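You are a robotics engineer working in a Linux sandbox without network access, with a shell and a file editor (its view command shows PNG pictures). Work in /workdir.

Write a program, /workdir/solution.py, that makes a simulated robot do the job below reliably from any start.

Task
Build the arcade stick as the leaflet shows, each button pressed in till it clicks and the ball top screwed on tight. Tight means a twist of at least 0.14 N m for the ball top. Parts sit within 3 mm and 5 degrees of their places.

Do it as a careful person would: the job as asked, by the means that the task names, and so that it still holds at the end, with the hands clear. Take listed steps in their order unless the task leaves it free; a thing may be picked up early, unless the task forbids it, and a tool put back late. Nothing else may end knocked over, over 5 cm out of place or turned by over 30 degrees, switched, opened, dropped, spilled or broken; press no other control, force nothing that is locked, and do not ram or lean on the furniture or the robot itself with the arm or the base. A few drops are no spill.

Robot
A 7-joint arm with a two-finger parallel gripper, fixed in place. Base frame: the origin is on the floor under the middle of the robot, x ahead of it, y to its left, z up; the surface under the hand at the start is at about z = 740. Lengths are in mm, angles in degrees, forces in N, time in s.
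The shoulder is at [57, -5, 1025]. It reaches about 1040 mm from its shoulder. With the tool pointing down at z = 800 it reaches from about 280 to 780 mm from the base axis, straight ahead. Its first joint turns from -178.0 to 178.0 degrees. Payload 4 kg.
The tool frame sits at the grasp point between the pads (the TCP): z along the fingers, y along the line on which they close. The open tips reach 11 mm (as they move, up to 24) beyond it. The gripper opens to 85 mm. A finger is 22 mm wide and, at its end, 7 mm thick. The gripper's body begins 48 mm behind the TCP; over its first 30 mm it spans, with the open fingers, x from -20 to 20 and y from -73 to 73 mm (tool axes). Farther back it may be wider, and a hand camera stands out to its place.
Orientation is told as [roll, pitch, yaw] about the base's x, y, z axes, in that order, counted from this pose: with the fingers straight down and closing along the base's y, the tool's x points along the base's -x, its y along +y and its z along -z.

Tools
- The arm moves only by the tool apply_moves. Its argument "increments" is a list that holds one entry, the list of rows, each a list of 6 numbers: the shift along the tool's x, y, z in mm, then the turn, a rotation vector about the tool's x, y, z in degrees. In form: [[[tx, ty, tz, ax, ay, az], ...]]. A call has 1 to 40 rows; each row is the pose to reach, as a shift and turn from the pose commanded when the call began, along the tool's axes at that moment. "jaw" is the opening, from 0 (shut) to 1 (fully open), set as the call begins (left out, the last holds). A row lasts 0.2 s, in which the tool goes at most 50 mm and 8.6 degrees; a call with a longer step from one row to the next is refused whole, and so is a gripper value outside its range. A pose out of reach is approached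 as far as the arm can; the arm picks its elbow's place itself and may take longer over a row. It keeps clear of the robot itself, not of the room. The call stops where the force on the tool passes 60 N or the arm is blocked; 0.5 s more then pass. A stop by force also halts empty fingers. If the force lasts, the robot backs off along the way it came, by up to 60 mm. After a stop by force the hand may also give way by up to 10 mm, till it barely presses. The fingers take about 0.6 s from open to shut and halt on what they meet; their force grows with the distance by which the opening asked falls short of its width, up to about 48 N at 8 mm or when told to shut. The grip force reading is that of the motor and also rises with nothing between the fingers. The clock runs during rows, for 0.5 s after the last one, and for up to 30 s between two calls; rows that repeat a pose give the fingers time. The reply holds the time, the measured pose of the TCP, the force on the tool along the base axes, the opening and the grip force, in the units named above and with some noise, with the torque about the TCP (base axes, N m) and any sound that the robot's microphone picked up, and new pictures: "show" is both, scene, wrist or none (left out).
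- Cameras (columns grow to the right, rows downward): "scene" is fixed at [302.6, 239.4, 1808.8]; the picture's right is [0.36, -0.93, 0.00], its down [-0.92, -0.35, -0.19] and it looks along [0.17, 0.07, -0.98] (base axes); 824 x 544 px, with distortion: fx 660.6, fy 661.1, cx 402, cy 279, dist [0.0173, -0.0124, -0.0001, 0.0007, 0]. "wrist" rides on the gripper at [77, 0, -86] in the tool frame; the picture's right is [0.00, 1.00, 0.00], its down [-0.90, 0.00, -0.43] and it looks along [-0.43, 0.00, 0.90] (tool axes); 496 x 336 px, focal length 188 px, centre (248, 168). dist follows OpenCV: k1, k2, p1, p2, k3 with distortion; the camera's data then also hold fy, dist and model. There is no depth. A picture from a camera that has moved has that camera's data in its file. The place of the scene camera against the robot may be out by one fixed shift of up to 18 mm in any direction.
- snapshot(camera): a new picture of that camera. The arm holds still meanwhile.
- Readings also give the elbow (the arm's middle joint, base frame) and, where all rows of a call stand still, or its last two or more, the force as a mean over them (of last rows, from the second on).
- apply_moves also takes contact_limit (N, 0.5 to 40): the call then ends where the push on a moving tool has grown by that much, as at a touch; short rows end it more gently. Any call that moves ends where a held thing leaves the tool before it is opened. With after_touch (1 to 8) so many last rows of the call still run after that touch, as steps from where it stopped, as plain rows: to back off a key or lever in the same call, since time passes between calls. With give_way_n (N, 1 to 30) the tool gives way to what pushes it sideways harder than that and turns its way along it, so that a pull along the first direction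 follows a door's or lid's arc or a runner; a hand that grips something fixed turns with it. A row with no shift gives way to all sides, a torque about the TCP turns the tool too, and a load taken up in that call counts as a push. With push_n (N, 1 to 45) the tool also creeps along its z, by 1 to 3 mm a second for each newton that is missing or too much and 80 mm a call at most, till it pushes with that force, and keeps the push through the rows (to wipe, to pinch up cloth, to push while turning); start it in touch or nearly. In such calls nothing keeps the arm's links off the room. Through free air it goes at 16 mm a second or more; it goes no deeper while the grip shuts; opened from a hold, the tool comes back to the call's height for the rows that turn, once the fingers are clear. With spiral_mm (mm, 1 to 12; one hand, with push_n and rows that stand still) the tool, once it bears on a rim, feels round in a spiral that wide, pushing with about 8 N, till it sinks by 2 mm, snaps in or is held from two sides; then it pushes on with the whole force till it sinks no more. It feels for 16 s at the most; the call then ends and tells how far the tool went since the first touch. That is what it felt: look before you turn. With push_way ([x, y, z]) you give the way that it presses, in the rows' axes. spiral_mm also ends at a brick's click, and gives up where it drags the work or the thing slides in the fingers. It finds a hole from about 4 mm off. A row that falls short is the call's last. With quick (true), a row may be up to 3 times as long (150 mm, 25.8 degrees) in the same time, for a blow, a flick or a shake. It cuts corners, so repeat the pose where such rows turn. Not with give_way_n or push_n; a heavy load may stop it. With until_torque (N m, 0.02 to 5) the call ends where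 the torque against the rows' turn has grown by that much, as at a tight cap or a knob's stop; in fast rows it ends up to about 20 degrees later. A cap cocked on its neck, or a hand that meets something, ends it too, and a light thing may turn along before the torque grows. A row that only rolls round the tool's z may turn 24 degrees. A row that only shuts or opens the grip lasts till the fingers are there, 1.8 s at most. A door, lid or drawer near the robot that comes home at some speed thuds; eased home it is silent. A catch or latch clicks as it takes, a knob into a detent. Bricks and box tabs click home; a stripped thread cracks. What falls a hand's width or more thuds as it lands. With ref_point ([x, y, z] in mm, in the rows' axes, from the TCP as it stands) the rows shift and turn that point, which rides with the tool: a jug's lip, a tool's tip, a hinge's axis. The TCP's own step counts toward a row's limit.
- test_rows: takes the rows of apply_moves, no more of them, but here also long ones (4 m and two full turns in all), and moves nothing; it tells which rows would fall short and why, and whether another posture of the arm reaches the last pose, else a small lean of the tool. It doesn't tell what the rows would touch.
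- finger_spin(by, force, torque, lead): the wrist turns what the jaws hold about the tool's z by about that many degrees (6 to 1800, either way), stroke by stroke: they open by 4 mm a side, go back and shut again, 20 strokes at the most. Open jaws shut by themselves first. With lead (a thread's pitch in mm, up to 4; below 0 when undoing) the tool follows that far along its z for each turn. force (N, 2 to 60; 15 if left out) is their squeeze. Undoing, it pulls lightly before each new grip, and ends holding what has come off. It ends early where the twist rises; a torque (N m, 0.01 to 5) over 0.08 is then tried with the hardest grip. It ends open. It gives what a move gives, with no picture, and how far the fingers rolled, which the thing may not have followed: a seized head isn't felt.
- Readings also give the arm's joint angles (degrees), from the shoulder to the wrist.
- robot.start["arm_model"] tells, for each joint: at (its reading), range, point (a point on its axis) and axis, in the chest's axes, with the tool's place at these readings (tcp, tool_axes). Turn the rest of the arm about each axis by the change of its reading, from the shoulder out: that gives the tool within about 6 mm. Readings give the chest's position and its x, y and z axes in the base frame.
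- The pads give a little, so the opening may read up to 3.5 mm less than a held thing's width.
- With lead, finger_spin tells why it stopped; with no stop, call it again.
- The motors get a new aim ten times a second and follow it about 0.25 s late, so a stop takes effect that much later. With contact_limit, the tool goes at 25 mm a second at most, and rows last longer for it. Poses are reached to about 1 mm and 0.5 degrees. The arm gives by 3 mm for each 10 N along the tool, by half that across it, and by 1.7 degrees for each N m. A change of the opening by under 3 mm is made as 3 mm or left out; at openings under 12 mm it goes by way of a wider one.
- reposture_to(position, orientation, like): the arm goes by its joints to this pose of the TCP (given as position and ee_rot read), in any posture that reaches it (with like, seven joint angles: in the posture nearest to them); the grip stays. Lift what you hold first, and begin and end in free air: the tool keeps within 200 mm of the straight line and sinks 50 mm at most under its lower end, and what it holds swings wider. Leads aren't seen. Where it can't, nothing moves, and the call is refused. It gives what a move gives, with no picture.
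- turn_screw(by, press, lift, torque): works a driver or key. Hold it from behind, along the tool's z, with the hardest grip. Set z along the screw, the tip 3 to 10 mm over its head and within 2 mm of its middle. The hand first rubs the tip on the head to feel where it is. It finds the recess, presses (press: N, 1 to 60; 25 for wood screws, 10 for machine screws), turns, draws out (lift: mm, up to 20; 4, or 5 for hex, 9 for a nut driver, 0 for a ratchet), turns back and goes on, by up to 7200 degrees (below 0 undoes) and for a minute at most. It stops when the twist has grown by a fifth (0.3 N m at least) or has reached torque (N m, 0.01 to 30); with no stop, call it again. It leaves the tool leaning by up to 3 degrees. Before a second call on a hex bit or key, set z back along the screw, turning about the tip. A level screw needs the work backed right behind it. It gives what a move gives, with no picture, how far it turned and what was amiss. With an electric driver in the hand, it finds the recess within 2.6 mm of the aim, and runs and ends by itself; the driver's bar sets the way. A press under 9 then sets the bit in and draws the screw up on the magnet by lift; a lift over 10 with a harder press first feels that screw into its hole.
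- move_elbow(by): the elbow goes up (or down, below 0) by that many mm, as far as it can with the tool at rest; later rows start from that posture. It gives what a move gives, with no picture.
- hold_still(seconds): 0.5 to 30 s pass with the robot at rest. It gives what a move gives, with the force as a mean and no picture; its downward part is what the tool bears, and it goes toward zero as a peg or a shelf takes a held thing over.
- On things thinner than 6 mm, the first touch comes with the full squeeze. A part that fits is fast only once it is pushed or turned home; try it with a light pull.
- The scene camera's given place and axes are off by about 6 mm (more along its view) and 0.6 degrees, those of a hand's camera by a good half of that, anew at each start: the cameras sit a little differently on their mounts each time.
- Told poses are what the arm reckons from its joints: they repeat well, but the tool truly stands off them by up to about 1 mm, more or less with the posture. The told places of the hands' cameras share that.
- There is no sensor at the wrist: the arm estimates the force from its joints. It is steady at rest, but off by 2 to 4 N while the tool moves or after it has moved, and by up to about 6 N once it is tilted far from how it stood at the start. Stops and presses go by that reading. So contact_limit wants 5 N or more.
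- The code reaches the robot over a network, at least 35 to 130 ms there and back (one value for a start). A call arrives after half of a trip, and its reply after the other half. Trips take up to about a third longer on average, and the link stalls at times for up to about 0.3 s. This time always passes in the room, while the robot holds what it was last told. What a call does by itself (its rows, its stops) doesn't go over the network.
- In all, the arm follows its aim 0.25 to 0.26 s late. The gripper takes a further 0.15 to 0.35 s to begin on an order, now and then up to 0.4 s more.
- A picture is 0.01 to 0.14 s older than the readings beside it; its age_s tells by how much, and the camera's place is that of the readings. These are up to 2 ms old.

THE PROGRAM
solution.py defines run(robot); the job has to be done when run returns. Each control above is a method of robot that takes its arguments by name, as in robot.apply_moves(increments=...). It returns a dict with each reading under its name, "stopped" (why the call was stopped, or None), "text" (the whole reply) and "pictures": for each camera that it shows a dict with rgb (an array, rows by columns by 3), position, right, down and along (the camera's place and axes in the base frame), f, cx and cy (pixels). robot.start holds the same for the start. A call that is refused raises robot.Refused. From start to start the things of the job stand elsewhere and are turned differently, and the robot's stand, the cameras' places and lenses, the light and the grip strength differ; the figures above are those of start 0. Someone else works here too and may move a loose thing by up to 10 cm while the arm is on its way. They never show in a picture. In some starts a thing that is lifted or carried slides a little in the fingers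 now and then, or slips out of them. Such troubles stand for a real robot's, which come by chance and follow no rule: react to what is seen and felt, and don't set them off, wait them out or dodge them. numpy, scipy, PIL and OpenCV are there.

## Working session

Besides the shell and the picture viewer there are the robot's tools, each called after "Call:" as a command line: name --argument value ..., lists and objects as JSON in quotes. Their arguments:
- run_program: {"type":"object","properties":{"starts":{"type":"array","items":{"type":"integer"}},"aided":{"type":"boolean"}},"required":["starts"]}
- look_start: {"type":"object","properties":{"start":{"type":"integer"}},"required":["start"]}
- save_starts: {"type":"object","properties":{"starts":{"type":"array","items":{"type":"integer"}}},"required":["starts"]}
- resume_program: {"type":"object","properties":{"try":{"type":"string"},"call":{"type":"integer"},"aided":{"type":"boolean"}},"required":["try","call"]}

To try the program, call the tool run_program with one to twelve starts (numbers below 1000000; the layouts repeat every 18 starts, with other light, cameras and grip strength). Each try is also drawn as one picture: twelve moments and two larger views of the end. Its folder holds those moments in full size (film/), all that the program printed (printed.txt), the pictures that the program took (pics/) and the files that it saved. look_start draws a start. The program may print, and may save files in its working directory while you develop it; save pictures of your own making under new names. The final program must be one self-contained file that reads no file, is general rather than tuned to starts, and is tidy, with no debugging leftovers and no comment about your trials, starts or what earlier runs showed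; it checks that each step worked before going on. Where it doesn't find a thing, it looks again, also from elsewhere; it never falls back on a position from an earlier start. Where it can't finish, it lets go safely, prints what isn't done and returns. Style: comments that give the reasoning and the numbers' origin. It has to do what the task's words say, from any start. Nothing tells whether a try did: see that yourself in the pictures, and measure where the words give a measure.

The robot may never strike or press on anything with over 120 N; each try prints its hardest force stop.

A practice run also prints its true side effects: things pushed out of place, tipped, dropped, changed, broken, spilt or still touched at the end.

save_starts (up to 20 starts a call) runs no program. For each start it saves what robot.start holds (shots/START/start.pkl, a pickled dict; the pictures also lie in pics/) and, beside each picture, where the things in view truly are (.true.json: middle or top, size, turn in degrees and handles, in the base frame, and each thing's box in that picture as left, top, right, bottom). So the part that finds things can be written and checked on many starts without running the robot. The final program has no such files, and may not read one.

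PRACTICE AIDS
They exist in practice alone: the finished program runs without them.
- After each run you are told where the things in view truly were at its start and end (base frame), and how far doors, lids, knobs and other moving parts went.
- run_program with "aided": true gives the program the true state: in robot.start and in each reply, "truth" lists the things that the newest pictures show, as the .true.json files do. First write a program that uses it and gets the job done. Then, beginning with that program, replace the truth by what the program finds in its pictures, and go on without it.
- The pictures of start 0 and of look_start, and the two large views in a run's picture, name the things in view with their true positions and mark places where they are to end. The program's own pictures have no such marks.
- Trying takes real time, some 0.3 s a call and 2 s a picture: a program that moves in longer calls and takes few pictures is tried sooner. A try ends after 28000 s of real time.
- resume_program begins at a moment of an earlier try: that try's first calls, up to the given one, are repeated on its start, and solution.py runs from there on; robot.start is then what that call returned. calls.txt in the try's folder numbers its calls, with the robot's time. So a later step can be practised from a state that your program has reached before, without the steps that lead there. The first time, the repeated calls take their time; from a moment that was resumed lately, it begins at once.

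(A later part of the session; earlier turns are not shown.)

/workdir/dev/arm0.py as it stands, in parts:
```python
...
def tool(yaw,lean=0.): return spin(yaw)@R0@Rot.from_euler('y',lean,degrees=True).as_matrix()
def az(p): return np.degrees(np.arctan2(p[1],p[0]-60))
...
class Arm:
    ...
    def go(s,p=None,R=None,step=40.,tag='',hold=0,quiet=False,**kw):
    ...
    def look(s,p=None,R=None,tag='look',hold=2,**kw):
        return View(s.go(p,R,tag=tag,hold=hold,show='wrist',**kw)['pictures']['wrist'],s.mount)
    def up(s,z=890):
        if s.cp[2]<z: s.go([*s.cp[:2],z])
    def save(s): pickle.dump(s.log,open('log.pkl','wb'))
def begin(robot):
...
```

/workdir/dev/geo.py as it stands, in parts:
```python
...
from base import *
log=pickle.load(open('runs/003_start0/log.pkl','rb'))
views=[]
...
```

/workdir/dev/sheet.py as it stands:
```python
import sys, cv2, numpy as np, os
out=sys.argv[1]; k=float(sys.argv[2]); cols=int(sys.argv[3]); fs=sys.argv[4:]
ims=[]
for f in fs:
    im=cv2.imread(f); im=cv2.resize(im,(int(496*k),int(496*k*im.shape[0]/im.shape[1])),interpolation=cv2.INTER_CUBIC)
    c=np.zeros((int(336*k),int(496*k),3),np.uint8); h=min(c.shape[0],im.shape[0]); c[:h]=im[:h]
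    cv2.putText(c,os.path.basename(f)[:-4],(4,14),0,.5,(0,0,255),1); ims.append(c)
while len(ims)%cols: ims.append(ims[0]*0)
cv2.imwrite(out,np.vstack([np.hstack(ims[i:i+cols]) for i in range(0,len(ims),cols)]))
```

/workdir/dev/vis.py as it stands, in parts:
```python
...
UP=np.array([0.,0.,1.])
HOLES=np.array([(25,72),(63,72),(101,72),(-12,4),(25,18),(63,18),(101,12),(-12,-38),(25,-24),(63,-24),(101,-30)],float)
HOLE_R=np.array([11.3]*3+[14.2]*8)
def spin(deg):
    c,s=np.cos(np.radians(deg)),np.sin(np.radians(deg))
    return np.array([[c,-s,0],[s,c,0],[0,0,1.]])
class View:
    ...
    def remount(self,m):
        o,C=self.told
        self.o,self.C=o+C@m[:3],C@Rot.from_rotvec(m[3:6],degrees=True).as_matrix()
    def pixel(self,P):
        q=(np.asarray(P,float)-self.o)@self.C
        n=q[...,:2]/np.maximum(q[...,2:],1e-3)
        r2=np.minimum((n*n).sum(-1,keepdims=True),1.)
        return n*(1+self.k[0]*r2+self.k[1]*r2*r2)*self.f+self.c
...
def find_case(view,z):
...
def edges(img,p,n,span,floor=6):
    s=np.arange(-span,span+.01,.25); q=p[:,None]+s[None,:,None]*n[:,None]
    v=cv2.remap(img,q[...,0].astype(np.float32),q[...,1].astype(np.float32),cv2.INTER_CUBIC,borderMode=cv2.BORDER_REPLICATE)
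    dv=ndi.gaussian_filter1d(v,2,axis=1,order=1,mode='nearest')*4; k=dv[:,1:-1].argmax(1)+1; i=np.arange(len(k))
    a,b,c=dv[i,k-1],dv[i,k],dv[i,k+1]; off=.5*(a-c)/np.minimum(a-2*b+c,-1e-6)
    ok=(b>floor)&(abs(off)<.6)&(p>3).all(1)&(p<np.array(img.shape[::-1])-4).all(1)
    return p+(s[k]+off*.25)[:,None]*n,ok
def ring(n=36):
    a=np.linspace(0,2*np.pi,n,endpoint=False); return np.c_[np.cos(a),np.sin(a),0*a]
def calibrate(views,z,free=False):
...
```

```bash
cd /workdir; sed -E 's/stopped in row [0-9]+: the force on the tool changed[^{]*\{.*/CONTACT/' runs/006_start0/printed.txt | grep -v -E '^(cal|over|down|closed|after|still) ' | cut -c1-420
```

```text
shut p [226.6 372.6 777.9] err [-0.4  -0.4  -0.54] [0.   0.   0.08] F [-1.0, 0.6, -0.5] w 27.3 47.4 None 28.9 
hover p [498.6 421.9 833.8] err [-0.12 -0.38 -0.64] [-0.2  -0.1   0.11] F [-1.1, 0.3, -0.3] w 27.3 47.7 None 33.7 
insert p [499.1 422.  819.8] err [ 0.38 -0.28  0.36] [-0.3   0.1   0.11] F [2.5, 1.0, 0.8] w 27.3 48.0 None 37.3 
in p [499.1 422.  819.6] err [ 0.38 -0.28  0.16] [-0.3   0.1   0.11] F [2.6, 1.1, 0.8] w 27.3 47.5 None 38.5 
open p [498.6 422.  819.2] err [-0.12 -0.28 -0.24] [-0.1  -0.4   0.11] F [-0.7, 1.0, 0.5] w 33.2 0.1 None 40.7 
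touchbtn p [498.7 422.6 823.8] err [-0.02  0.32  5.8 ] [-0.1  -0.    0.11] F [-0.5, 0.8, 0.5] w 0.0 38.0 CONTACT
press20 p [498.8 422.6 823.5] err [ 0.1  0.  -0.3] [-0.   0.2  0.1] F [-6.4, -5.4, 20.9] w 0.0 37.5 None 48.9 
press28 p [498.8 422.6 823.3] err [ 0.   0.  -0.2] [-0.   0.1  0. ] F [-8.6, -7.4, 28.1] w 0.0 37.6 None 50.7 
press34 p [498.5 422.  822.4] err [-0.3 -0.6 -0.9] [ 0.   0.  -0.1] F [-11.0, -9.9, 34.0] w 0.0 37.5 None 52.5 {'heard': 'snap'}
press40 p [498.5 422.  822.3] err [ 0.   0.  -0.1] [0.  0.1 0. ] F [-12.8, -11.8, 39.9] w 0.0 38.2 None 54.3 
press45 p [498.5 422.  822.3] err [0. 0. 0.] [0. 0. 0.] F [-14.2, -13.0, 44.4] w 0.0 38.2 None 56.1 
shut p [649.6 252.4 777.8] err [ 0.6   0.4  -0.14] [-0.   -0.1  -0.14] F [-0.4, 0.5, -0.6] w 32.9 47.8 None 68.8 
hover p [424.4 399.7 834.2] err [-0.29  0.05  0.26] [0.3  0.   0.02] F [-1.5, 0.8, -0.7] w 32.9 48.0 None 74.9 
insert p [426.  400.1 827.1] err [1.31 0.45 8.16] [0.3  0.2  0.02] F [1.8, 2.5, -2.1] w 32.9 47.6 CONTACT
spiral p [426.4 399.9 814.2] err [  0.4  -0.2 -12.9] [-0.5 -0.8 -1.4] F [-0.8, -1.2, 12.1] w 32.9 47.3 None 95.8 {'the tool went since the first touch': [0.5, -0.4, 0.0]}
in p [426.5 400.  814.2] err [0.1 0.1 0. ] [0.  0.1 0. ] F [0.1, -1.6, 11.7] w 32.9 47.7 None 97.0 
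open p [426.3 400.  814.2] err [-0.1  0.1  0. ] [0.1 0.1 0. ] F [-0.8, 0.0, -0.1] w 39.2 0.1 None 99.6 
touchbtn p [424.9 399.2 824. ] err [ 0.21 -0.45  6.  ] [-0.1 -0.6 -0. ] F [-0.9, 1.0, 0.8] w 0.0 34.9 CONTACT
press20 p [425.  399.3 823.7] err [ 0.1  0.1 -0.3] [-0.   0.5  0. ] F [-4.9, -3.1, 20.3] w 0.0 37.8 None 107.2 
press28 p [425.  399.3 823.6] err [ 0.   0.  -0.1] [0. 0. 0.] F [-6.3, -5.9, 27.5] w 0.0 38.2 None 109.0 
press34 p [424.6 398.8 822.6] err [-0.4 -0.5 -1. ] [0.  0.1 0. ] F [-7.5, -7.7, 34.1] w 0.0 37.7 None 110.8 {'heard': 'snap'}
press40 p [424.6 398.8 822.5] err [ 0.   0.  -0.1] [0. 0. 0.] F [-9.0, -9.6, 40.6] w 0.0 38.0 None 112.5 
press45 p [424.6 398.8 822.5] err [0. 0. 0.] [0.  0.1 0. ] F [-10.3, -11.1, 45.8] w 0.0 37.4 None 114.3 
shut p [479.5 169.8 777.5] err [-0.5  -0.2  -0.44] [-0.    0.2   0.04] F [0.5, 0.9, -1.1] w 32.9 47.1 None 126.8 
hover p [462.3 384.6 833.8] err [-0.11 -0.13 -0.14] [0.2  0.   0.25] F [-0.5, 1.0, -1.7] w 32.9 47.6 None 133.4 
insert p [461.9 383.7 826.7] err [-0.51 -1.03  7.76] [0.2  0.   0.25] F [-0.5, 0.8, -0.1] w 32.9 47.7 CONTACT
spiral p [462.3 383.2 814.4] err [  0.4  -0.5 -12.3] [-0.3 -0.4  0.4] F [-0.5, 0.7, 0.3] w 32.9 47.6 stopped in row 5: it sank and bears again, or is held from two sides; the commanded pose is now the measured one 146.4 {'the tool went since the first touch': [0.4, -0.5, -1.7], 'stopped in row 5': 'it sank and bears again, or is held from two sides; the commanded pose is now the measured one'}
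in p [462.3 383.2 814.4] err [0. 0. 0.] [0. 0. 0.] F [0.0, 1.2, -0.1] w 32.9 48.4 None 147.6 
open p [463.4 382.  813.6] err [ 1.1 -1.2 -0.8] [-0.2 -0.   0. ] F [1.9, -1.0, -0.7] w 39.2 0.0 None 149.6 
touchbtn p [462.6 384.9 823.8] err [0.19 0.17 5.8 ] [0. 0. 0.] F [-1.6, 1.3, 0.4] w 0.0 37.6 CONTACT
press20 p [462.7 385.  823.5] err [ 0.1  0.1 -0.3] [0.  0.1 0. ] F [-6.4, -3.9, 19.7] w 0.0 37.8 None 158.2 
press28 p [462.7 385.1 823.4] err [ 0.   0.1 -0.1] [-0.   0.1  0. ] F [-8.9, -6.4, 29.4] w 0.0 37.9 None 159.9 
press34 p [462.4 384.8 822.6] err [-0.3 -0.3 -0.8] [0. 0. 0.] F [-9.6, -7.4, 33.5] w 0.0 38.2 None 161.8 {'heard': 'snap'}
press40 p [462.4 384.8 822.6] err [0. 0. 0.] [-0.   0.1  0. ] F [-10.7, -8.4, 39.5] w 0.0 38.5 None 163.5 
press45 p [462.4 384.8 822.6] err [0. 0. 0.] [0. 0. 0.] F [-12.0, -9.9, 44.5] w 0.0 38.1 None 165.3 
shut p [299.3 570.3 781.4] err [-0.7 -0.7  0. ] [ 0.1  0.1 -0.1] F [-0.3, 0.8, -0.2] w 12.9 48.1 None 179.7 
hover p [355.6 443.4 873.5] err [-0.77 -0.84 -0.9 ] [0.   0.   0.09] F [-0.3, 0.6, -0.2] w 12.9 47.2 None 185.6 
insert p [357.  444.3 833.3] err [0.63 0.06 0.9 ] [-0.    0.2   0.09] F [3.5, 2.1, 3.6] w 12.9 48.0 None 190.3 
open p [357.1 444.3 833.3] err [0.73 0.06 0.9 ] [-0.    0.3   0.09] F [0.0, -0.2, -0.1] w 23.4 0.1 None 192.9 
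shut p [199.  604.6 780.5] err [-1.   -0.4  -0.51] [ 0.1   0.1  -0.13] F [-0.3, 0.4, -0.6] w 36.4 47.9 None 204.9 
hover p [355.8 444.4 851.8] err [-0.57  0.16 -1.21] [-0.2   0.   -0.21] F [0.0, 0.8, -0.6] w 36.4 47.6 None 210.1 
insert p [355.9 444.7 837.7] err [-0.47  0.46 22.69] [-0.2   0.   -0.21] F [0.5, 1.9, 1.0] w 36.4 47.5 CONTACT
open p [356.1 443.8 837.8] err [ 0.2 -0.9  0.1] [ 0.  -0.   0.5] F [0.1, 1.2, -0.2] w 47.9 0.1 None 215.0 
shut p [267.9 696.8 771.5] err [ 0.9  -0.2   0.77] [0.2  0.1  0.16] F [-1.5, 0.7, 0.7] w 33.6 47.4 None 225.9 
hover p [355.9 443.2 863.7] err [-0.47 -1.04 -0.03] [0.3  0.   0.49] F [-0.3, -1.0, -1.3] w 33.6 47.4 None 231.4 
insert p [356.7 443.5 856.8] err [ 0.33 -0.74  8.07] [0.1  0.   0.49] F [1.3, 1.1, -0.4] w 33.6 47.6 CONTACT
on p [356.7 443.5 856.8] err [0. 0. 0.] [0. 0. 0.] F [0.9, 0.8, -0.5] w 33.6 48.0 None 234.8 
spin p [356.8 443.5 855.7] err [0. 0. 0.] [0. 0. 0.] F [-0.3, 0.2, 0.3] w 48.6 0.0 None 300.7 {'fingers rolled': 920.0, 'strokes': 6}
spun p [356.8 443.4 855.6] err [ 0.  -0.1 -0.1] [0.  0.1 0. ] F [-0.4, 0.2, 0.3] w 48.6 0.1 None 301.9 
spin p [356.7 443.  854. ] err [0. 0. 0.] [0. 0. 0.] F [-0.3, 0.9, -0.4] w 49.3 0.1 None 362.0 {'fingers rolled': 720.0, 'strokes': 5}
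spun p [356.7 443.  854.1] err [0.  0.  0.1] [0. 0. 0.] F [-0.3, 0.9, -0.5] w 49.3 0.0 None 363.2 
spin p [356.5 444.  855.8] err [0. 0. 0.] [0. 0. 0.] F [0.2, 0.8, -0.8] w 49.3 0.1 the twist at the wrist rose to the torque asked for 419.9 {'fingers rolled': 502.0, 'strokes': 5}
spun p [356.5 444.  855.7] err [ 0.   0.  -0.1] [0. 0. 0.] F [0.1, 0.7, -0.8] w 49.3 0.1 None 421.0 
```

```bash
cd /workdir; sed -i 's/790/792/g' dev/arm0.py; cat > dev/e4.py <<'E'
def run(robot):
    a,T,case=begin(robot)
    try:
        at=lambda x,y,z=0: case[:3]+spin(case[3])@[x,y,z]
        def D(p,z,tw=0,lean=0): return [p[0],p[1],z],tool(az(p)+180+tw,lean)
        a.go(*D(at(-50,40),850),jaw=0.,hold=4)
        a.go(*D(at(-50,40),822)); a.go(*D(at(-50,40),805),step=1.,contact_limit=6,tag='touch'); a.go(hold=2,tag='rest')
        a.up(); q=at(-60,-135); a.go(*D(q,890)); a.go(*D(q,772)); a.go(*D(q,755),step=1.,contact_limit=6,tag='touch'); a.go(hold=2,tag='rest')
        for w in (20,35,50):
            a.go(a.cp+[0,0,6]); a.go(jaw=w/85,hold=4); a.go(*D(q,750),step=1.,contact_limit=6,tag='touch'); a.go(hold=2,tag='rest')
        a.up()
        p=np.array(T['ball top'][0]['centre'],float)
        a.go(*D(p,880,0,20),jaw=1.)
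        for tw,lean,back in ((0,20,0),(0,15,90),(-60,20,60),(60,20,60)):
            a.look(*D(p-spin(az(p))@[back,tw*1.2,0],825,tw,lean),tag='ball')
        a.up(880)
        for n,k in (('dust washer',0),('shaft sleeve',0),('white button',2),('red button',0)):
            p=np.array(T[n][k]['centre'],float)
            a.go(*D(p,880,0,10))
            a.look(*D(p,820,0,20),tag=n)
            if n!='dust washer': a.look(*D(p,820,0,-25),tag=n)
            else: a.look(*D(p-spin(az(p))@[40,0,0],800,0,-5),tag=n)
            a.up(880)
    finally: a.save()
E
cat dev/vis.py dev/arm0.py dev/e4.py > solution.py
```

```text
(no output)
```

Call:
run_program --starts '[11]' --aided true

```text
start 11: the program ran to its end; ended at 101 s after 50 calls; force stops 0; side effects: none; picture: runs/007_start11/film.png
truly, at the start (base frame, mm): arcade stick case middle [360.0, 389.0, 784.0], turned -45.0 degrees; shaft sleeve middle [232.0, 518.0, 753.0], turned -111.0 degrees; dust washer middle [217.0, 685.0, 762.0], turned -6.0 degrees; red button middle [532.0, 192.0, 752.0], turned 74.0 degrees; yellow button middle [597.0, 315.0, 752.0], turned -82.0 degrees; green button middle [648.0, 11.0, 752.0], turned 164.0 degrees; blue button middle [691.0, 168.0, 752.0], turned -7.0 degrees; green button middle [472.0, 107.0, 752.0], turned 23.0 degrees; blue button middle [348.0, 187.0, 752.0], turned -20.0 degrees; red button middle [598.0, 59.0, 752.0], turned -6.0 degrees; yellow button middle [641.0, 243.0, 752.0], turned -164.0 degrees; white button middle [272.0, 255.0, 752.0], turned 83.0 degrees; white button middle [44.0, 657.0, 752.0], turned -52.0 degrees; white button middle [135.0, 560.0, 752.0], turned -175.0 degrees; ball top middle [129.0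, 765.0, 756.0], turned 31.0 degrees; peg block middle [217.0, 685.0, 752.0], turned -6.0 degrees
truly, at the end (base frame, mm): arcade stick case middle [360.0, 389.0, 784.0], turned -45.0 degrees; shaft sleeve middle [232.0, 518.0, 753.0], turned -111.0 degrees; dust washer middle [217.0, 685.0, 762.0], turned -6.0 degrees; red button middle [532.0, 192.0, 752.0], turned 74.0 degrees; yellow button middle [597.0, 315.0, 752.0], turned -82.0 degrees; green button middle [648.0, 11.0, 752.0], turned 164.0 degrees; blue button middle [691.0, 168.0, 752.0], turned -7.0 degrees; green button middle [472.0, 107.0, 752.0], turned 23.0 degrees; blue button middle [348.0, 187.0, 752.0], turned -20.0 degrees; red button middle [598.0, 59.0, 752.0], turned -6.0 degrees; white button middle [272.0, 255.0, 752.0], turned 83.0 degrees; white button middle [44.0, 657.0, 752.0], turned -52.0 degrees; white button middle [135.0, 560.0, 752.0], turned -175.0 degrees; ball top middle [129.0, 765.0, 756.0], turned 31.0 degrees; leaflet middle [579.0, 583.0, 873.0], turned -42.0 degrees
ol got"}
rest p [223.5 337.5 764.2] err [-0.1 -0.1  0. ] [0. 0. 0.] F [-0.2, -0.6, 1.3] w 20.1 0.0 None 41.8 
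touch p [223.3 337.7 763.3] err [ 0.41  0.3  13.3 ] [-0.2   0.   -0.17] F [-0.2, -1.2, 1.6] w 35.0 0.0 stopped in row 10: the force on the tool changed by as much as was asked; the commanded pose now lies on the row's line, as far along as the tool got 47.4 {'stopped in row 10': "the force on the tool changed by as much as was asked; the commanded pose now lies on the row's line, as far along as the tool got"}
rest p [223.3 337.7 763.3] err [0. 0. 0.] [0. 0. 0.] F [-0.7, -1.4, 1.2] w 35.0 0.1 None 48.6 
touch p [223.  337.  761.1] err [ 0.11 -0.4  11.1 ] [-0.2  -0.    0.33] F [0.7, -0.8, 2.8] w 50.2 0.0 stopped in row 12: the force on the tool changed by as much as was asked; the commanded pose now lies on the row's line, as far along as the tool got 54.5 {'stopped in row 12': "the force on the tool changed by as much as was asked; the commanded pose now lies on the row's line, as far along as the tool got"}
rest p [223.  337.2 761.1] err [0.  0.2 0. ] [0. 0. 0.] F [0.7, -0.5, 2.6] w 50.2 0.2 None 55.7 
ball p [128.1 765.6 825.8] err [-0.9  0.6  0.8] [0.28 0.1  0.04] F [0.6, -0.5, 0.7] w 84.7 0.0 None 61.6 
ball p [120.2 675.3 825.8] err [-0.72 -0.06  0.8 ] [0.19 0.   0.04] F [1.2, -0.5, 1.4] w 84.7 0.0 None 63.2 
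ball p [ 50.6 711.9 826.4] err [-1.3   0.19  1.4 ] [ 0.38 -0.3   0.05] F [-1.3, -0.4, 1.1] w 84.7 0.0 None 65.7 
ball p [194.7 699.  825.7] err [-0.62  0.23  0.7 ] [ 0.02  0.3  -0.34] F [1.4, -0.4, 0.1] w 84.7 0.0 None 69.5 
dust washer p [216.2 685.1 820.6] err [-0.8  0.1  0.6] [ 0.14 -0.   -0.1 ] F [0.5, -0.5, 1.0] w 84.7 0.1 None 74.3 
dust washer p [206.9 646.5 800.7] err [-1.16  0.49  0.7 ] [ 0.19 -0.1  -0.11] F [-0.3, -0.3, 0.8] w 84.7 0.0 None 76.2 
shaft sleeve p [231.4 518.7 820.6] err [-0.6  0.7  0.6] [ 0.06 -0.1   0.12] F [0.0, -1.3, 1.1] w 84.7 0.1 None 82.2 
shaft sleeve p [231.6 518.5 820.3] err [-0.4  0.5  0.3] [ 0.39 -0.1  -0.24] F [0.4, 0.0, 1.1] w 84.7 0.1 None 84.6 
white button p [134.6 560.2 820.5] err [-0.4  0.2  0.5] [0.38 0.   0.07] F [-0.1, -0.3, 0.4] w 84.7 0.1 None 88.8 
white button p [134.3 560.3 820.8] err [-0.7  0.3  0.8] [ 0.19 -0.   -0.03] F [0.5, 1.1, 0.7] w 84.7 0.1 None 91.2 
red button p [532.1 192.8 818.1] err [ 0.1  0.8 -1.9] [ 0.39 -0.2   0.03] F [-0.8, -0.4, 1.9] w 84.7 0.0 None 97.3 
red button p [532.6 193.2 818. ] err [ 0.6  1.2 -2. ] [ 0.13 -0.1  -0.15] F [1.8, -1.1, 0.0] w 84.7 0.1 None 99.7
```

```bash
cd /workdir; grep -E '^(cal \[|rest|ball)' runs/007_start11/printed.txt | cut -c1-200;  python3 dev/sheet.py dev/s.png 1.3 3 $(ls runs/007_start11/pics/*wrist.png | tail -12)
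```

```text
cal [  2.25   5.35   0.7   -0.3   -0.41   0.35 361.19 389.33 790.66 -45.46   0.21   0.21] 0.13680211165589212
rest p [355.6 452.8 816. ] err [0.1 0.1 0. ] [0. 0. 0.] F [0.8, 0.5, 1.5] w 0.0 47.4 None 26.7 
rest p [222.9 338.  764.1] err [0.  0.  0.1] [0. 0. 0.] F [-0.1, 0.8, 1.9] w 0.0 47.7 None 35.0 
rest p [223.5 337.5 764.2] err [-0.1 -0.1  0. ] [0. 0. 0.] F [-0.2, -0.6, 1.3] w 20.1 0.0 None 41.8 
rest p [223.3 337.7 763.3] err [0. 0. 0.] [0. 0. 0.] F [-0.7, -1.4, 1.2] w 35.0 0.1 None 48.6 
rest p [223.  337.2 761.1] err [0.  0.2 0. ] [0. 0. 0.] F [0.7, -0.5, 2.6] w 50.2 0.2 None 55.7 
ball p [128.1 765.6 825.8] err [-0.9  0.6  0.8] [0.28 0.1  0.04] F [0.6, -0.5, 0.7] w 84.7 0.0 None 61.6 
ball p [120.2 675.3 825.8] err [-0.72 -0.06  0.8 ] [0.19 0.   0.04] F [1.2, -0.5, 1.4] w 84.7 0.0 None 63.2 
ball p [ 50.6 711.9 826.4] err [-1.3   0.19  1.4 ] [ 0.38 -0.3   0.05] F [-1.3, -0.4, 1.1] w 84.7 0.0 None 65.7 
ball p [194.7 699.  825.7] err [-0.62  0.23  0.7 ] [ 0.02  0.3  -0.34] F [1.4, -0.4, 0.1] w 84.7 0.0 None 69.5 
```

View /workdir/dev/s.png

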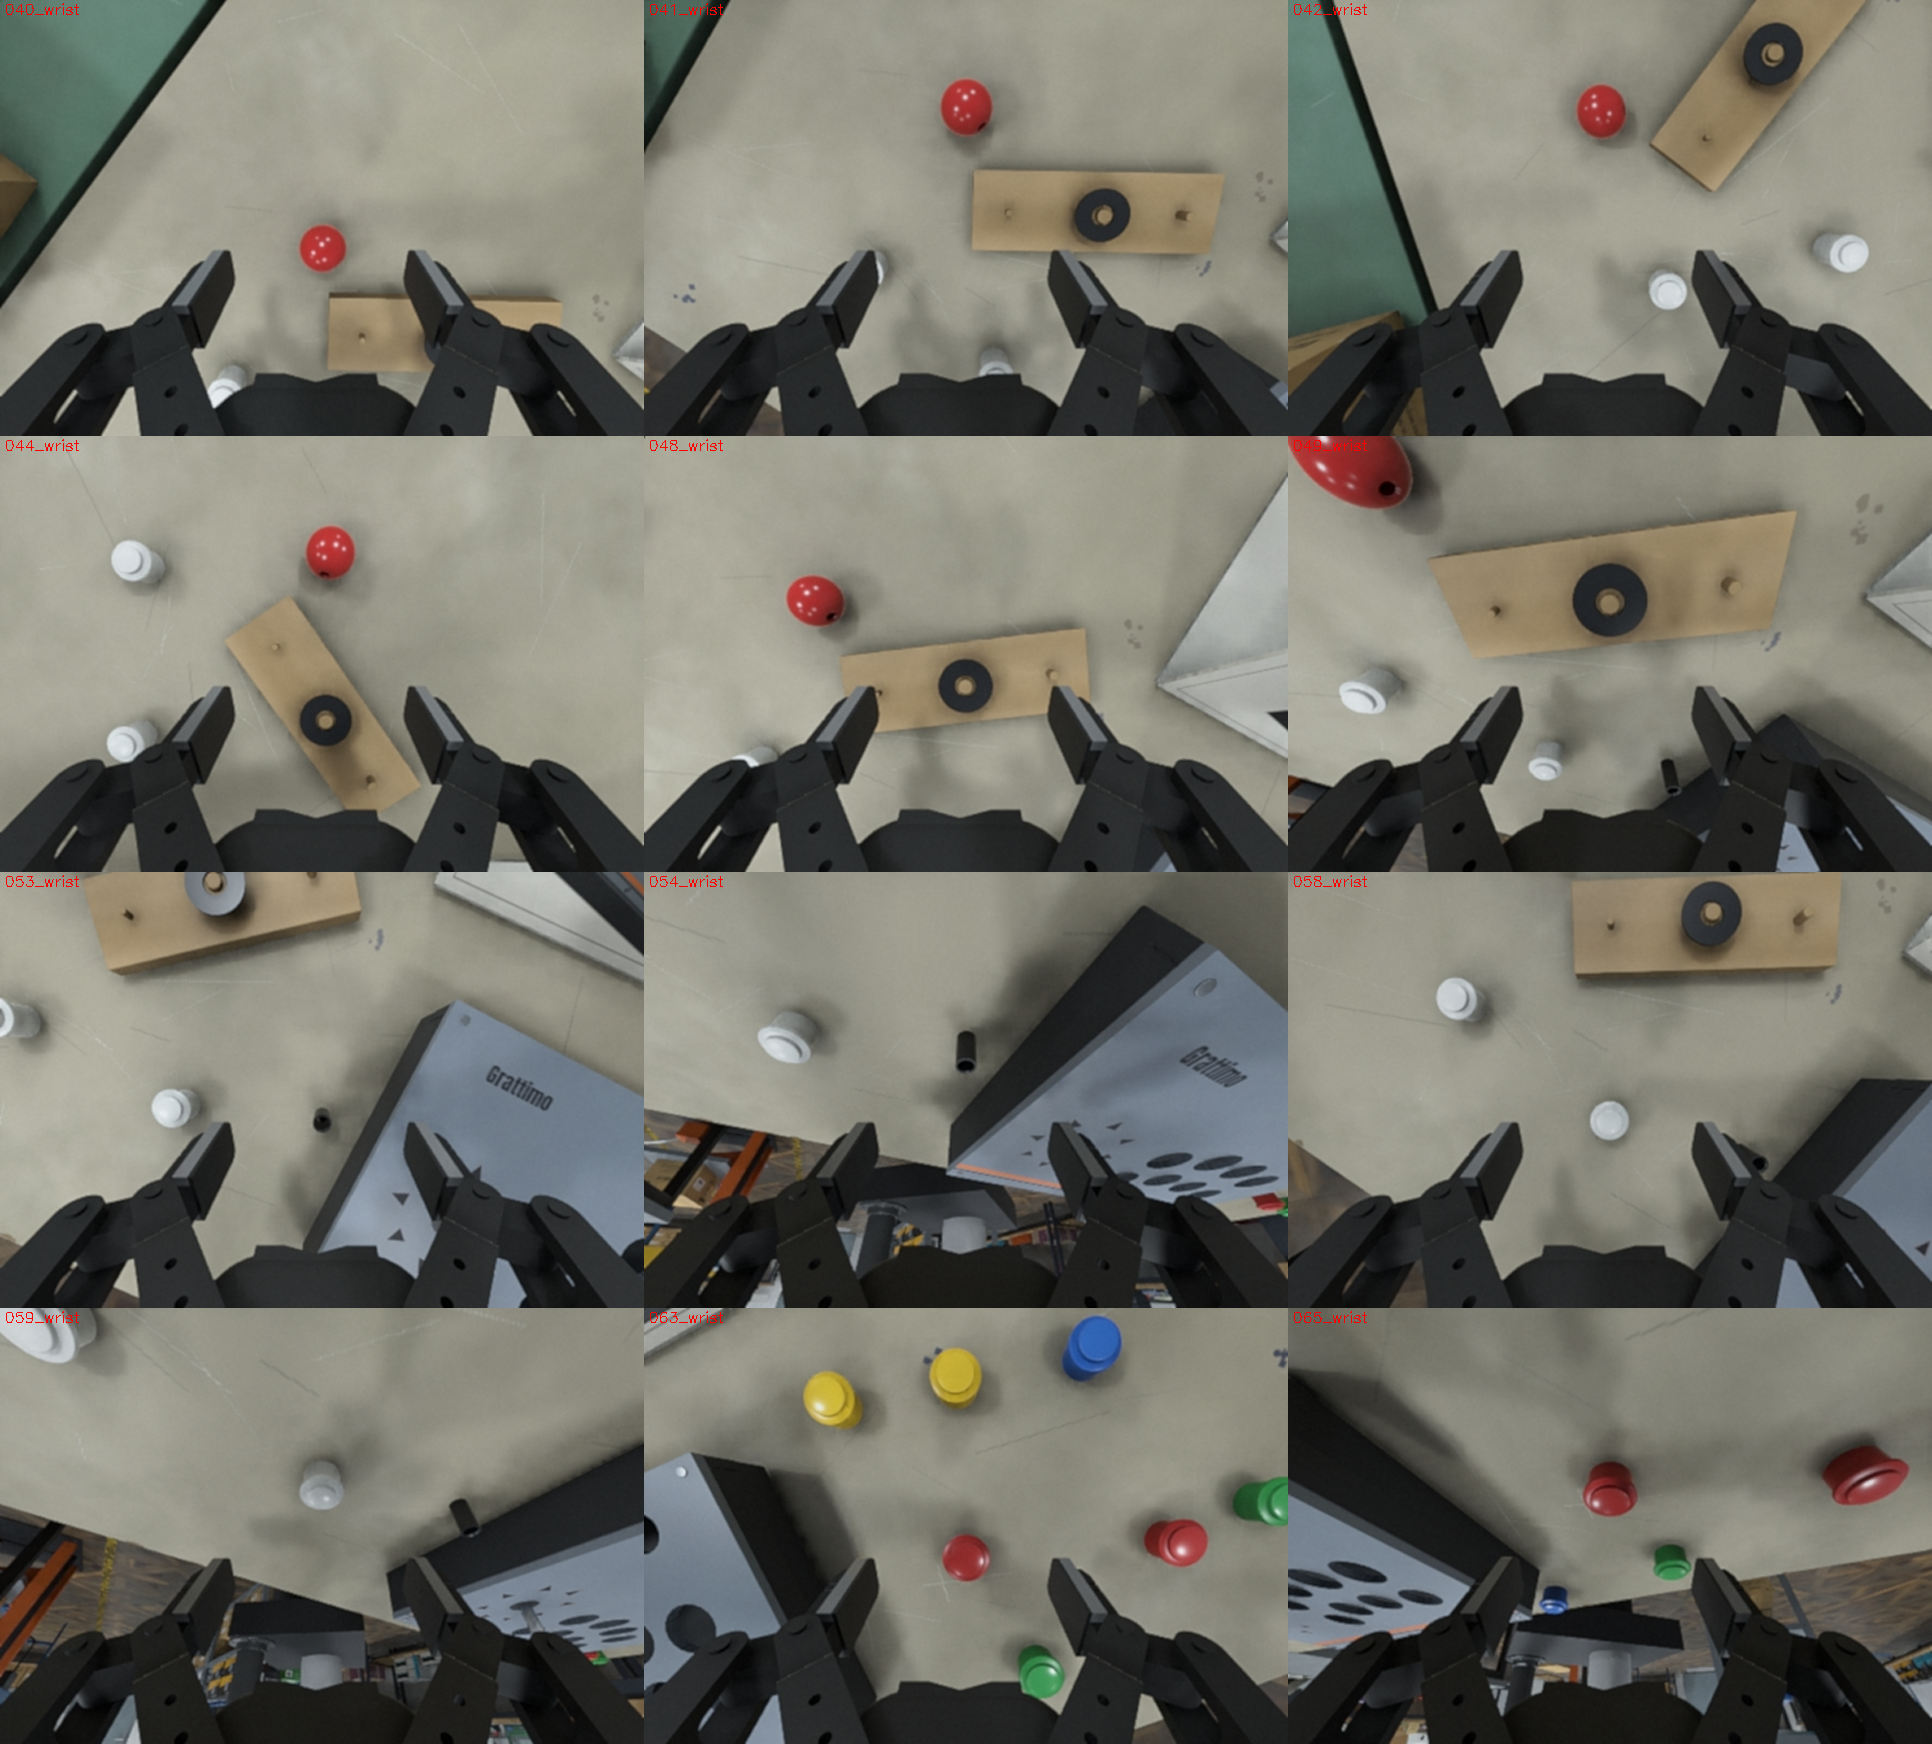

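```bash
cd /workdir; cat > dev/t.py <<'E'
import sys,pickle,json,time; sys.path.insert(0,'dev')
from vis import *
np.set_printoptions(precision=2,suppress=True,linewidth=200)
log=pickle.load(open('runs/007_start11/log.pkl','rb'))
log4=pickle.load(open('runs/004_start11/log.pkl','rb'))
for l in log+log4:
    t=[t for t in l.get('truth',[]) if t['name']=='leaflet']
    if t: print(t); break
V=[View(l['pictures']['wrist']) for l in log if l['tag']=='cal']+[View(l['pictures']['wrist']) for l in log4 if l['tag'] in('shaft',) and l['pictures']]
x,e=calibrate(V,792); print(x,e)
W={}
for l in log4+log:
    if 'wrist' in l.get('pictures',{}): W.setdefault(l['tag'],[]).append(View(l['pictures']['wrist'],x[:6]))
def draw(w,c,prof,K=8,S=38,sh=(0,0)):
    m=w.pixel(np.array([c[0],c[1],np.mean([z for r,z in prof])])).astype(int)-S
    im=cv2.resize(np.pad(w.rgb,((S,S),(S,S),(0,0)))[m[1]+S:m[1]+3*S,m[0]+S:m[0]+3*S,::-1],None,fx=K,fy=K,interpolation=cv2.INTER_CUBIC)
    im=(255*(np.clip(im,0,255)/255.)**.75).astype(np.uint8)
    for r,z in prof:
        for p in (w.pixel(ring(40)*r+[c[0],c[1],z])-m+.5+sh)*K: cv2.circle(im,tuple(p.astype(int).tolist()),1,(255,0,255),-1)
    return im
big=[(14.1,740),(16.5,757.5),(16.5,761),(12.3,761),(12.3,765)]; sm=[(11.2,740),(13.5,757.5),(13.5,761),(9.3,761),(9.3,765)]
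S=x[6:9]+spin(x[9])@[-92,-12,0]
ims=[draw(W['white'][0],(272,255),sm),draw(W['shaft'][0],S,[(10,792),(4.5,792),(4.5,818),(3,818),(3,828)],K=6,S=51)[:608,:608],draw(W['sleeve'][0],(232,518),[(6.25,740),(6.25,766),(4.8,766)]),
 draw(W['red button'][1],(532,192),big),draw(W['dust washer'][1],(217,685),[(18,763),(7,763),(4,765)]),draw(W['dust washer'][0],(217,685),[(18,763),(7,763),(4,765)])]
cv2.imwrite('dev/s.png',np.vstack([np.hstack(ims[:3]),np.hstack(ims[3:])]))
E
python3 dev/t.py
```

```text
[{'name': 'leaflet', 'centre': [579.0, 583.0, 873.0], 'size': [420.0, 193.0, 265.0], 'yaw': -42.0, 'tilt': 0, 'foot_top_z': [740.0, 1005.0]}]
[  1.95   5.79   0.59  -0.19  -0.16  -0.17 360.99 388.88 790.92 -44.88   0.21   0.2 ] 0.15003707381317005
```

View /workdir/dev/s.png

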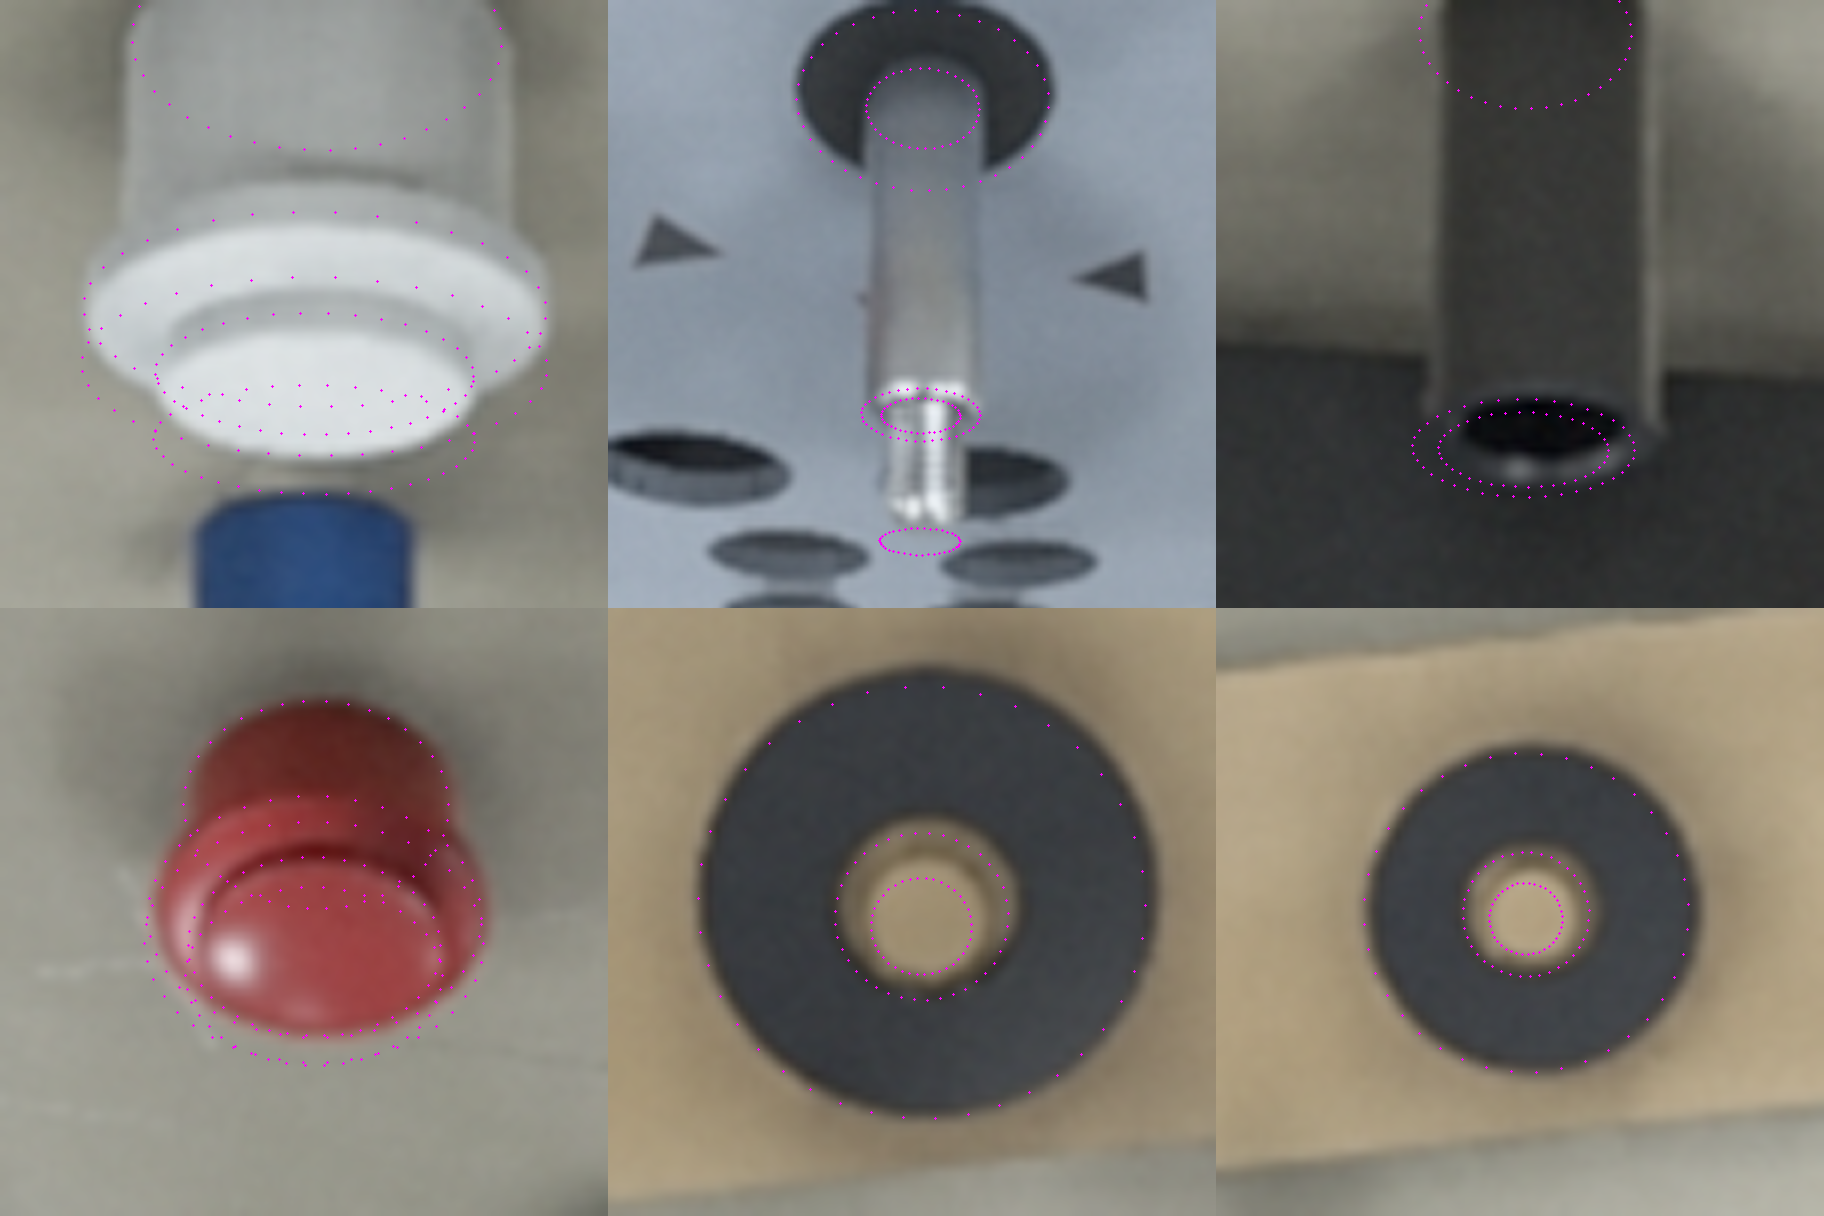

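```bash
cd /workdir; cat > dev/t.py <<'E'
import sys,pickle,json,time; sys.path.insert(0,'dev')
from vis import *
np.set_printoptions(precision=3,suppress=True,linewidth=200)
def cal(views,z,zs,fs,ks,cs):
    x0,_=calibrate(views,z)
    U=ring(); J=np.repeat(np.arange(11),36); N=np.tile(U,(11,1))
    model=lambda x: np.c_[HOLES,np.zeros(11)][J]+N*(HOLE_R[J]+np.where(J<3,x[10],x[11]))[:,None]
    x=np.r_[x0,0,0,0,0]; obs=[]
    for v in views:
        c=x[6:10]; P=model(x)@spin(c[3]).T+c[:3]; T=np.cross(UP,N@spin(c[3]).T)
        p=v.pixel(P); t=v.pixel(P+.1*T)-p; n=np.c_[t[:,1],-t[:,0]]; n/=np.linalg.norm(n,axis=1)[:,None]
        n*=np.sign(((v.pixel(P+.1*N@spin(c[3]).T)-p)*n).sum(1))[:,None]
        e,ok=edges(v.rgb.mean(2),p,n,2); ok&=p[:,1]<188
        obs.append((v,ok,e[ok],n[ok]))
    f0=views[0].f.copy(); c0=views[0].c.copy()
    def res(x):
        P=model(x)@spin(x[9]).T+x[6:9]; out=[x[:3]/6,x[3:6]/.6,[(x[8]-z)/zs,x[12]/fs,x[13]/ks],x[14:16]/cs]
        for v,ok,e,n in obs:
            v.remount(x[:6]); v.f=f0*(1+x[12]/100); v.k=np.array([x[13]/100,0]); v.c=c0+x[14:16]; out.append(((v.pixel(P[ok])-e)*n).sum(1))
        return np.concatenate(out)
    s=least_squares(res,x,loss='soft_l1',f_scale=.3)
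    for v in views: v.f=f0; v.k=np.zeros(2); v.c=c0
    return s.x,round(s.cost,1),round(np.median(abs(s.fun)),3)
for runs,z in ((('007_start11','004_start11'),791.9),(('005_start0','003_start0'),790.7),(('006_start0',),790.7)):
    V=[]
    for r in runs: V+=[View(l['pictures']['wrist']) for l in pickle.load(open(f'runs/{r}/log.pkl','rb')) if l['tag'] in('cal','shaft','case','case2') and l['pictures']]
    print(runs,len(V))
    for a in ((5,1e-3,1e-3,1e-3),(.01,1e-3,1e-3,1e-3),(5,5,1e-3,1e-3),(5,5,5,1e-3),(.01,5,5,5)): print(*cal(V,z,*a))
E
python3 dev/t.py
```

```text
('007_start11', '004_start11') 6
[  1.951   5.792   0.589  -0.183  -0.156  -0.166 360.988 388.881 790.917 -44.876   0.211   0.198  -0.      0.      0.      0.   ] 44.9 0.148
[  1.96    5.913   0.253  -0.21   -0.172  -0.138 360.958 388.889 791.269 -44.909   0.213   0.199  -0.      0.      0.     -0.   ] 69.0 0.156
[  1.957   5.776   0.774  -0.191  -0.16   -0.163 360.986 388.884 790.926 -44.881   0.208   0.199  -0.137   0.      0.      0.   ] 44.7 0.148
[  1.946   5.822   0.506  -0.175  -0.156  -0.163 360.986 388.883 790.911 -44.879   0.204   0.199  -0.002   0.146   0.      0.   ] 44.7 0.149
[  2.059   5.736   1.498  -0.015  -0.148  -0.129 360.956 388.892 791.362 -44.921   0.206   0.202  -0.725   0.044   0.211  -0.894] 67.5 0.158
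('005_start0', '003_start0') 13
[ -2.549   0.21   -2.845   0.142   0.154   0.599 430.685 388.817 789.817 -45.006   0.083   0.061  -0.      0.      0.      0.   ] 118.4 0.186
[ -2.565   0.799  -3.581   0.209   0.16    0.598 430.687 388.809 790.695 -45.007   0.092   0.066  -0.      0.      0.      0.   ] 130.6 0.197
[ -2.483   0.262  -2.238   0.144   0.132   0.597 430.681 388.808 789.924 -45.004   0.078   0.066  -0.467   0.      0.      0.   ] 116.8 0.188
[ -2.565   0.29   -2.424   0.154   0.158   0.596 430.679 388.807 789.911 -44.997   0.077   0.067  -0.382   0.109   0.      0.   ] 116.7 0.189
[ -2.34    0.708  -2.243   0.293   0.195   0.592 430.682 388.794 790.697 -44.999   0.081   0.075  -0.887   0.175   0.377  -0.381] 124.5 0.192
('006_start0',) 5
[ -2.646   0.518  -2.869   0.213   0.316   0.047 430.455 388.386 789.988 -44.446   0.105   0.071  -0.      0.     -0.      0.   ] 49.5 0.167
[ -2.661   1.401  -3.352   0.405   0.328   0.021 430.449 388.356 790.698 -44.419   0.124   0.074  -0.      0.     -0.      0.   ] 56.3 0.178
[ -2.577   0.532  -2.021   0.2     0.278   0.104 430.47  388.43  790.116 -44.509   0.097   0.078  -0.653   0.      0.      0.   ] 48.2 0.166
[ -2.655   0.832  -3.097   0.3     0.313   0.057 430.448 388.394 790.078 -44.455   0.081   0.077  -0.099   0.596   0.     -0.   ] 47.2 0.162
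[ -2.543   1.246  -2.32    0.511   0.313   0.114 430.467 388.433 790.698 -44.521   0.088   0.084  -0.818   0.552   0.171  -0.524] 51.5 0.173
```

```bash
cd /workdir; cat > dev/t.py <<'E'
import sys,pickle,json,time; sys.path.insert(0,'dev')
from vis import *
np.set_printoptions(precision=2,suppress=True,linewidth=200)
out=[]
for i,corners in ((5,[(229,268),(415,127),(352,-14),(116,137)]),(14,[(531,266),(385,152),(451,3),(624,88)])):
    s=pickle.load(open(f'shots/{i}/start.pkl','rb')); t=json.load(open(f'shots/{i}/pics/000_scene.true.json'))['things'][0]
    v=View(s['pictures']['scene']); c=find_case(v,792)[0]; v.o=v.o+np.r_[np.array(t['centre'][:2])-c[:2],0]
    if i==14: corners=[corners[1],corners[0],corners[3],corners[2]]
    def pts(x,uv): return np.c_[uv[:,0],uv[:,1]*np.sin(np.radians(x[3])),uv[:,1]*np.cos(np.radians(x[3]))]@spin(x[2]).T+[x[0],x[1],741]
    use=[0,1,3] if i==5 else [0,1,2,3]
    f=lambda x:(v.pixel(pts(x,np.array([[-210,0],[210,0],[210,x[4]],[-210,x[4]]])))-corners)[use].ravel()
    r=least_squares(f,[600,600,-45,28,297]); print(r.x,r.fun)
    K=3; gu,gv=np.meshgrid(np.arange(-225*K,225*K)/K,np.arange(310*K,-15*K,-1)/K)
    p=v.pixel(pts(r.x,np.c_[gu.ravel(),gv.ravel()])).reshape(*gu.shape,2).astype(np.float32)
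    im=np.clip(cv2.remap(v.rgb,p[...,0],p[...,1],cv2.INTER_CUBIC),0,255).astype(np.uint8)[...,::-1].copy()
    for X in range(-220,221,10): cv2.line(im,((X+225)*K,974),((X+225)*K,960 if X%50 else 940),(0,0,255))
    for Y in range(0,301,10): cv2.line(im,(0,(310-Y)*K),(15 if Y%50 else 40,(310-Y)*K),(0,0,255))
    out.append(im)
cv2.imwrite('dev/s.png',np.vstack(out))
E
python3 dev/t.py
```

```text
[662.56 593.98 -35.56 -18.2  910.24] [-2.39  1.94  2.56 -2.43  0.    0.  ]
[481.64 687.43 -49.13  28.87 303.61] [ 0.03 -0.85 -0.75 -0.83  2.09  2.92 -1.78 -2.84]
```

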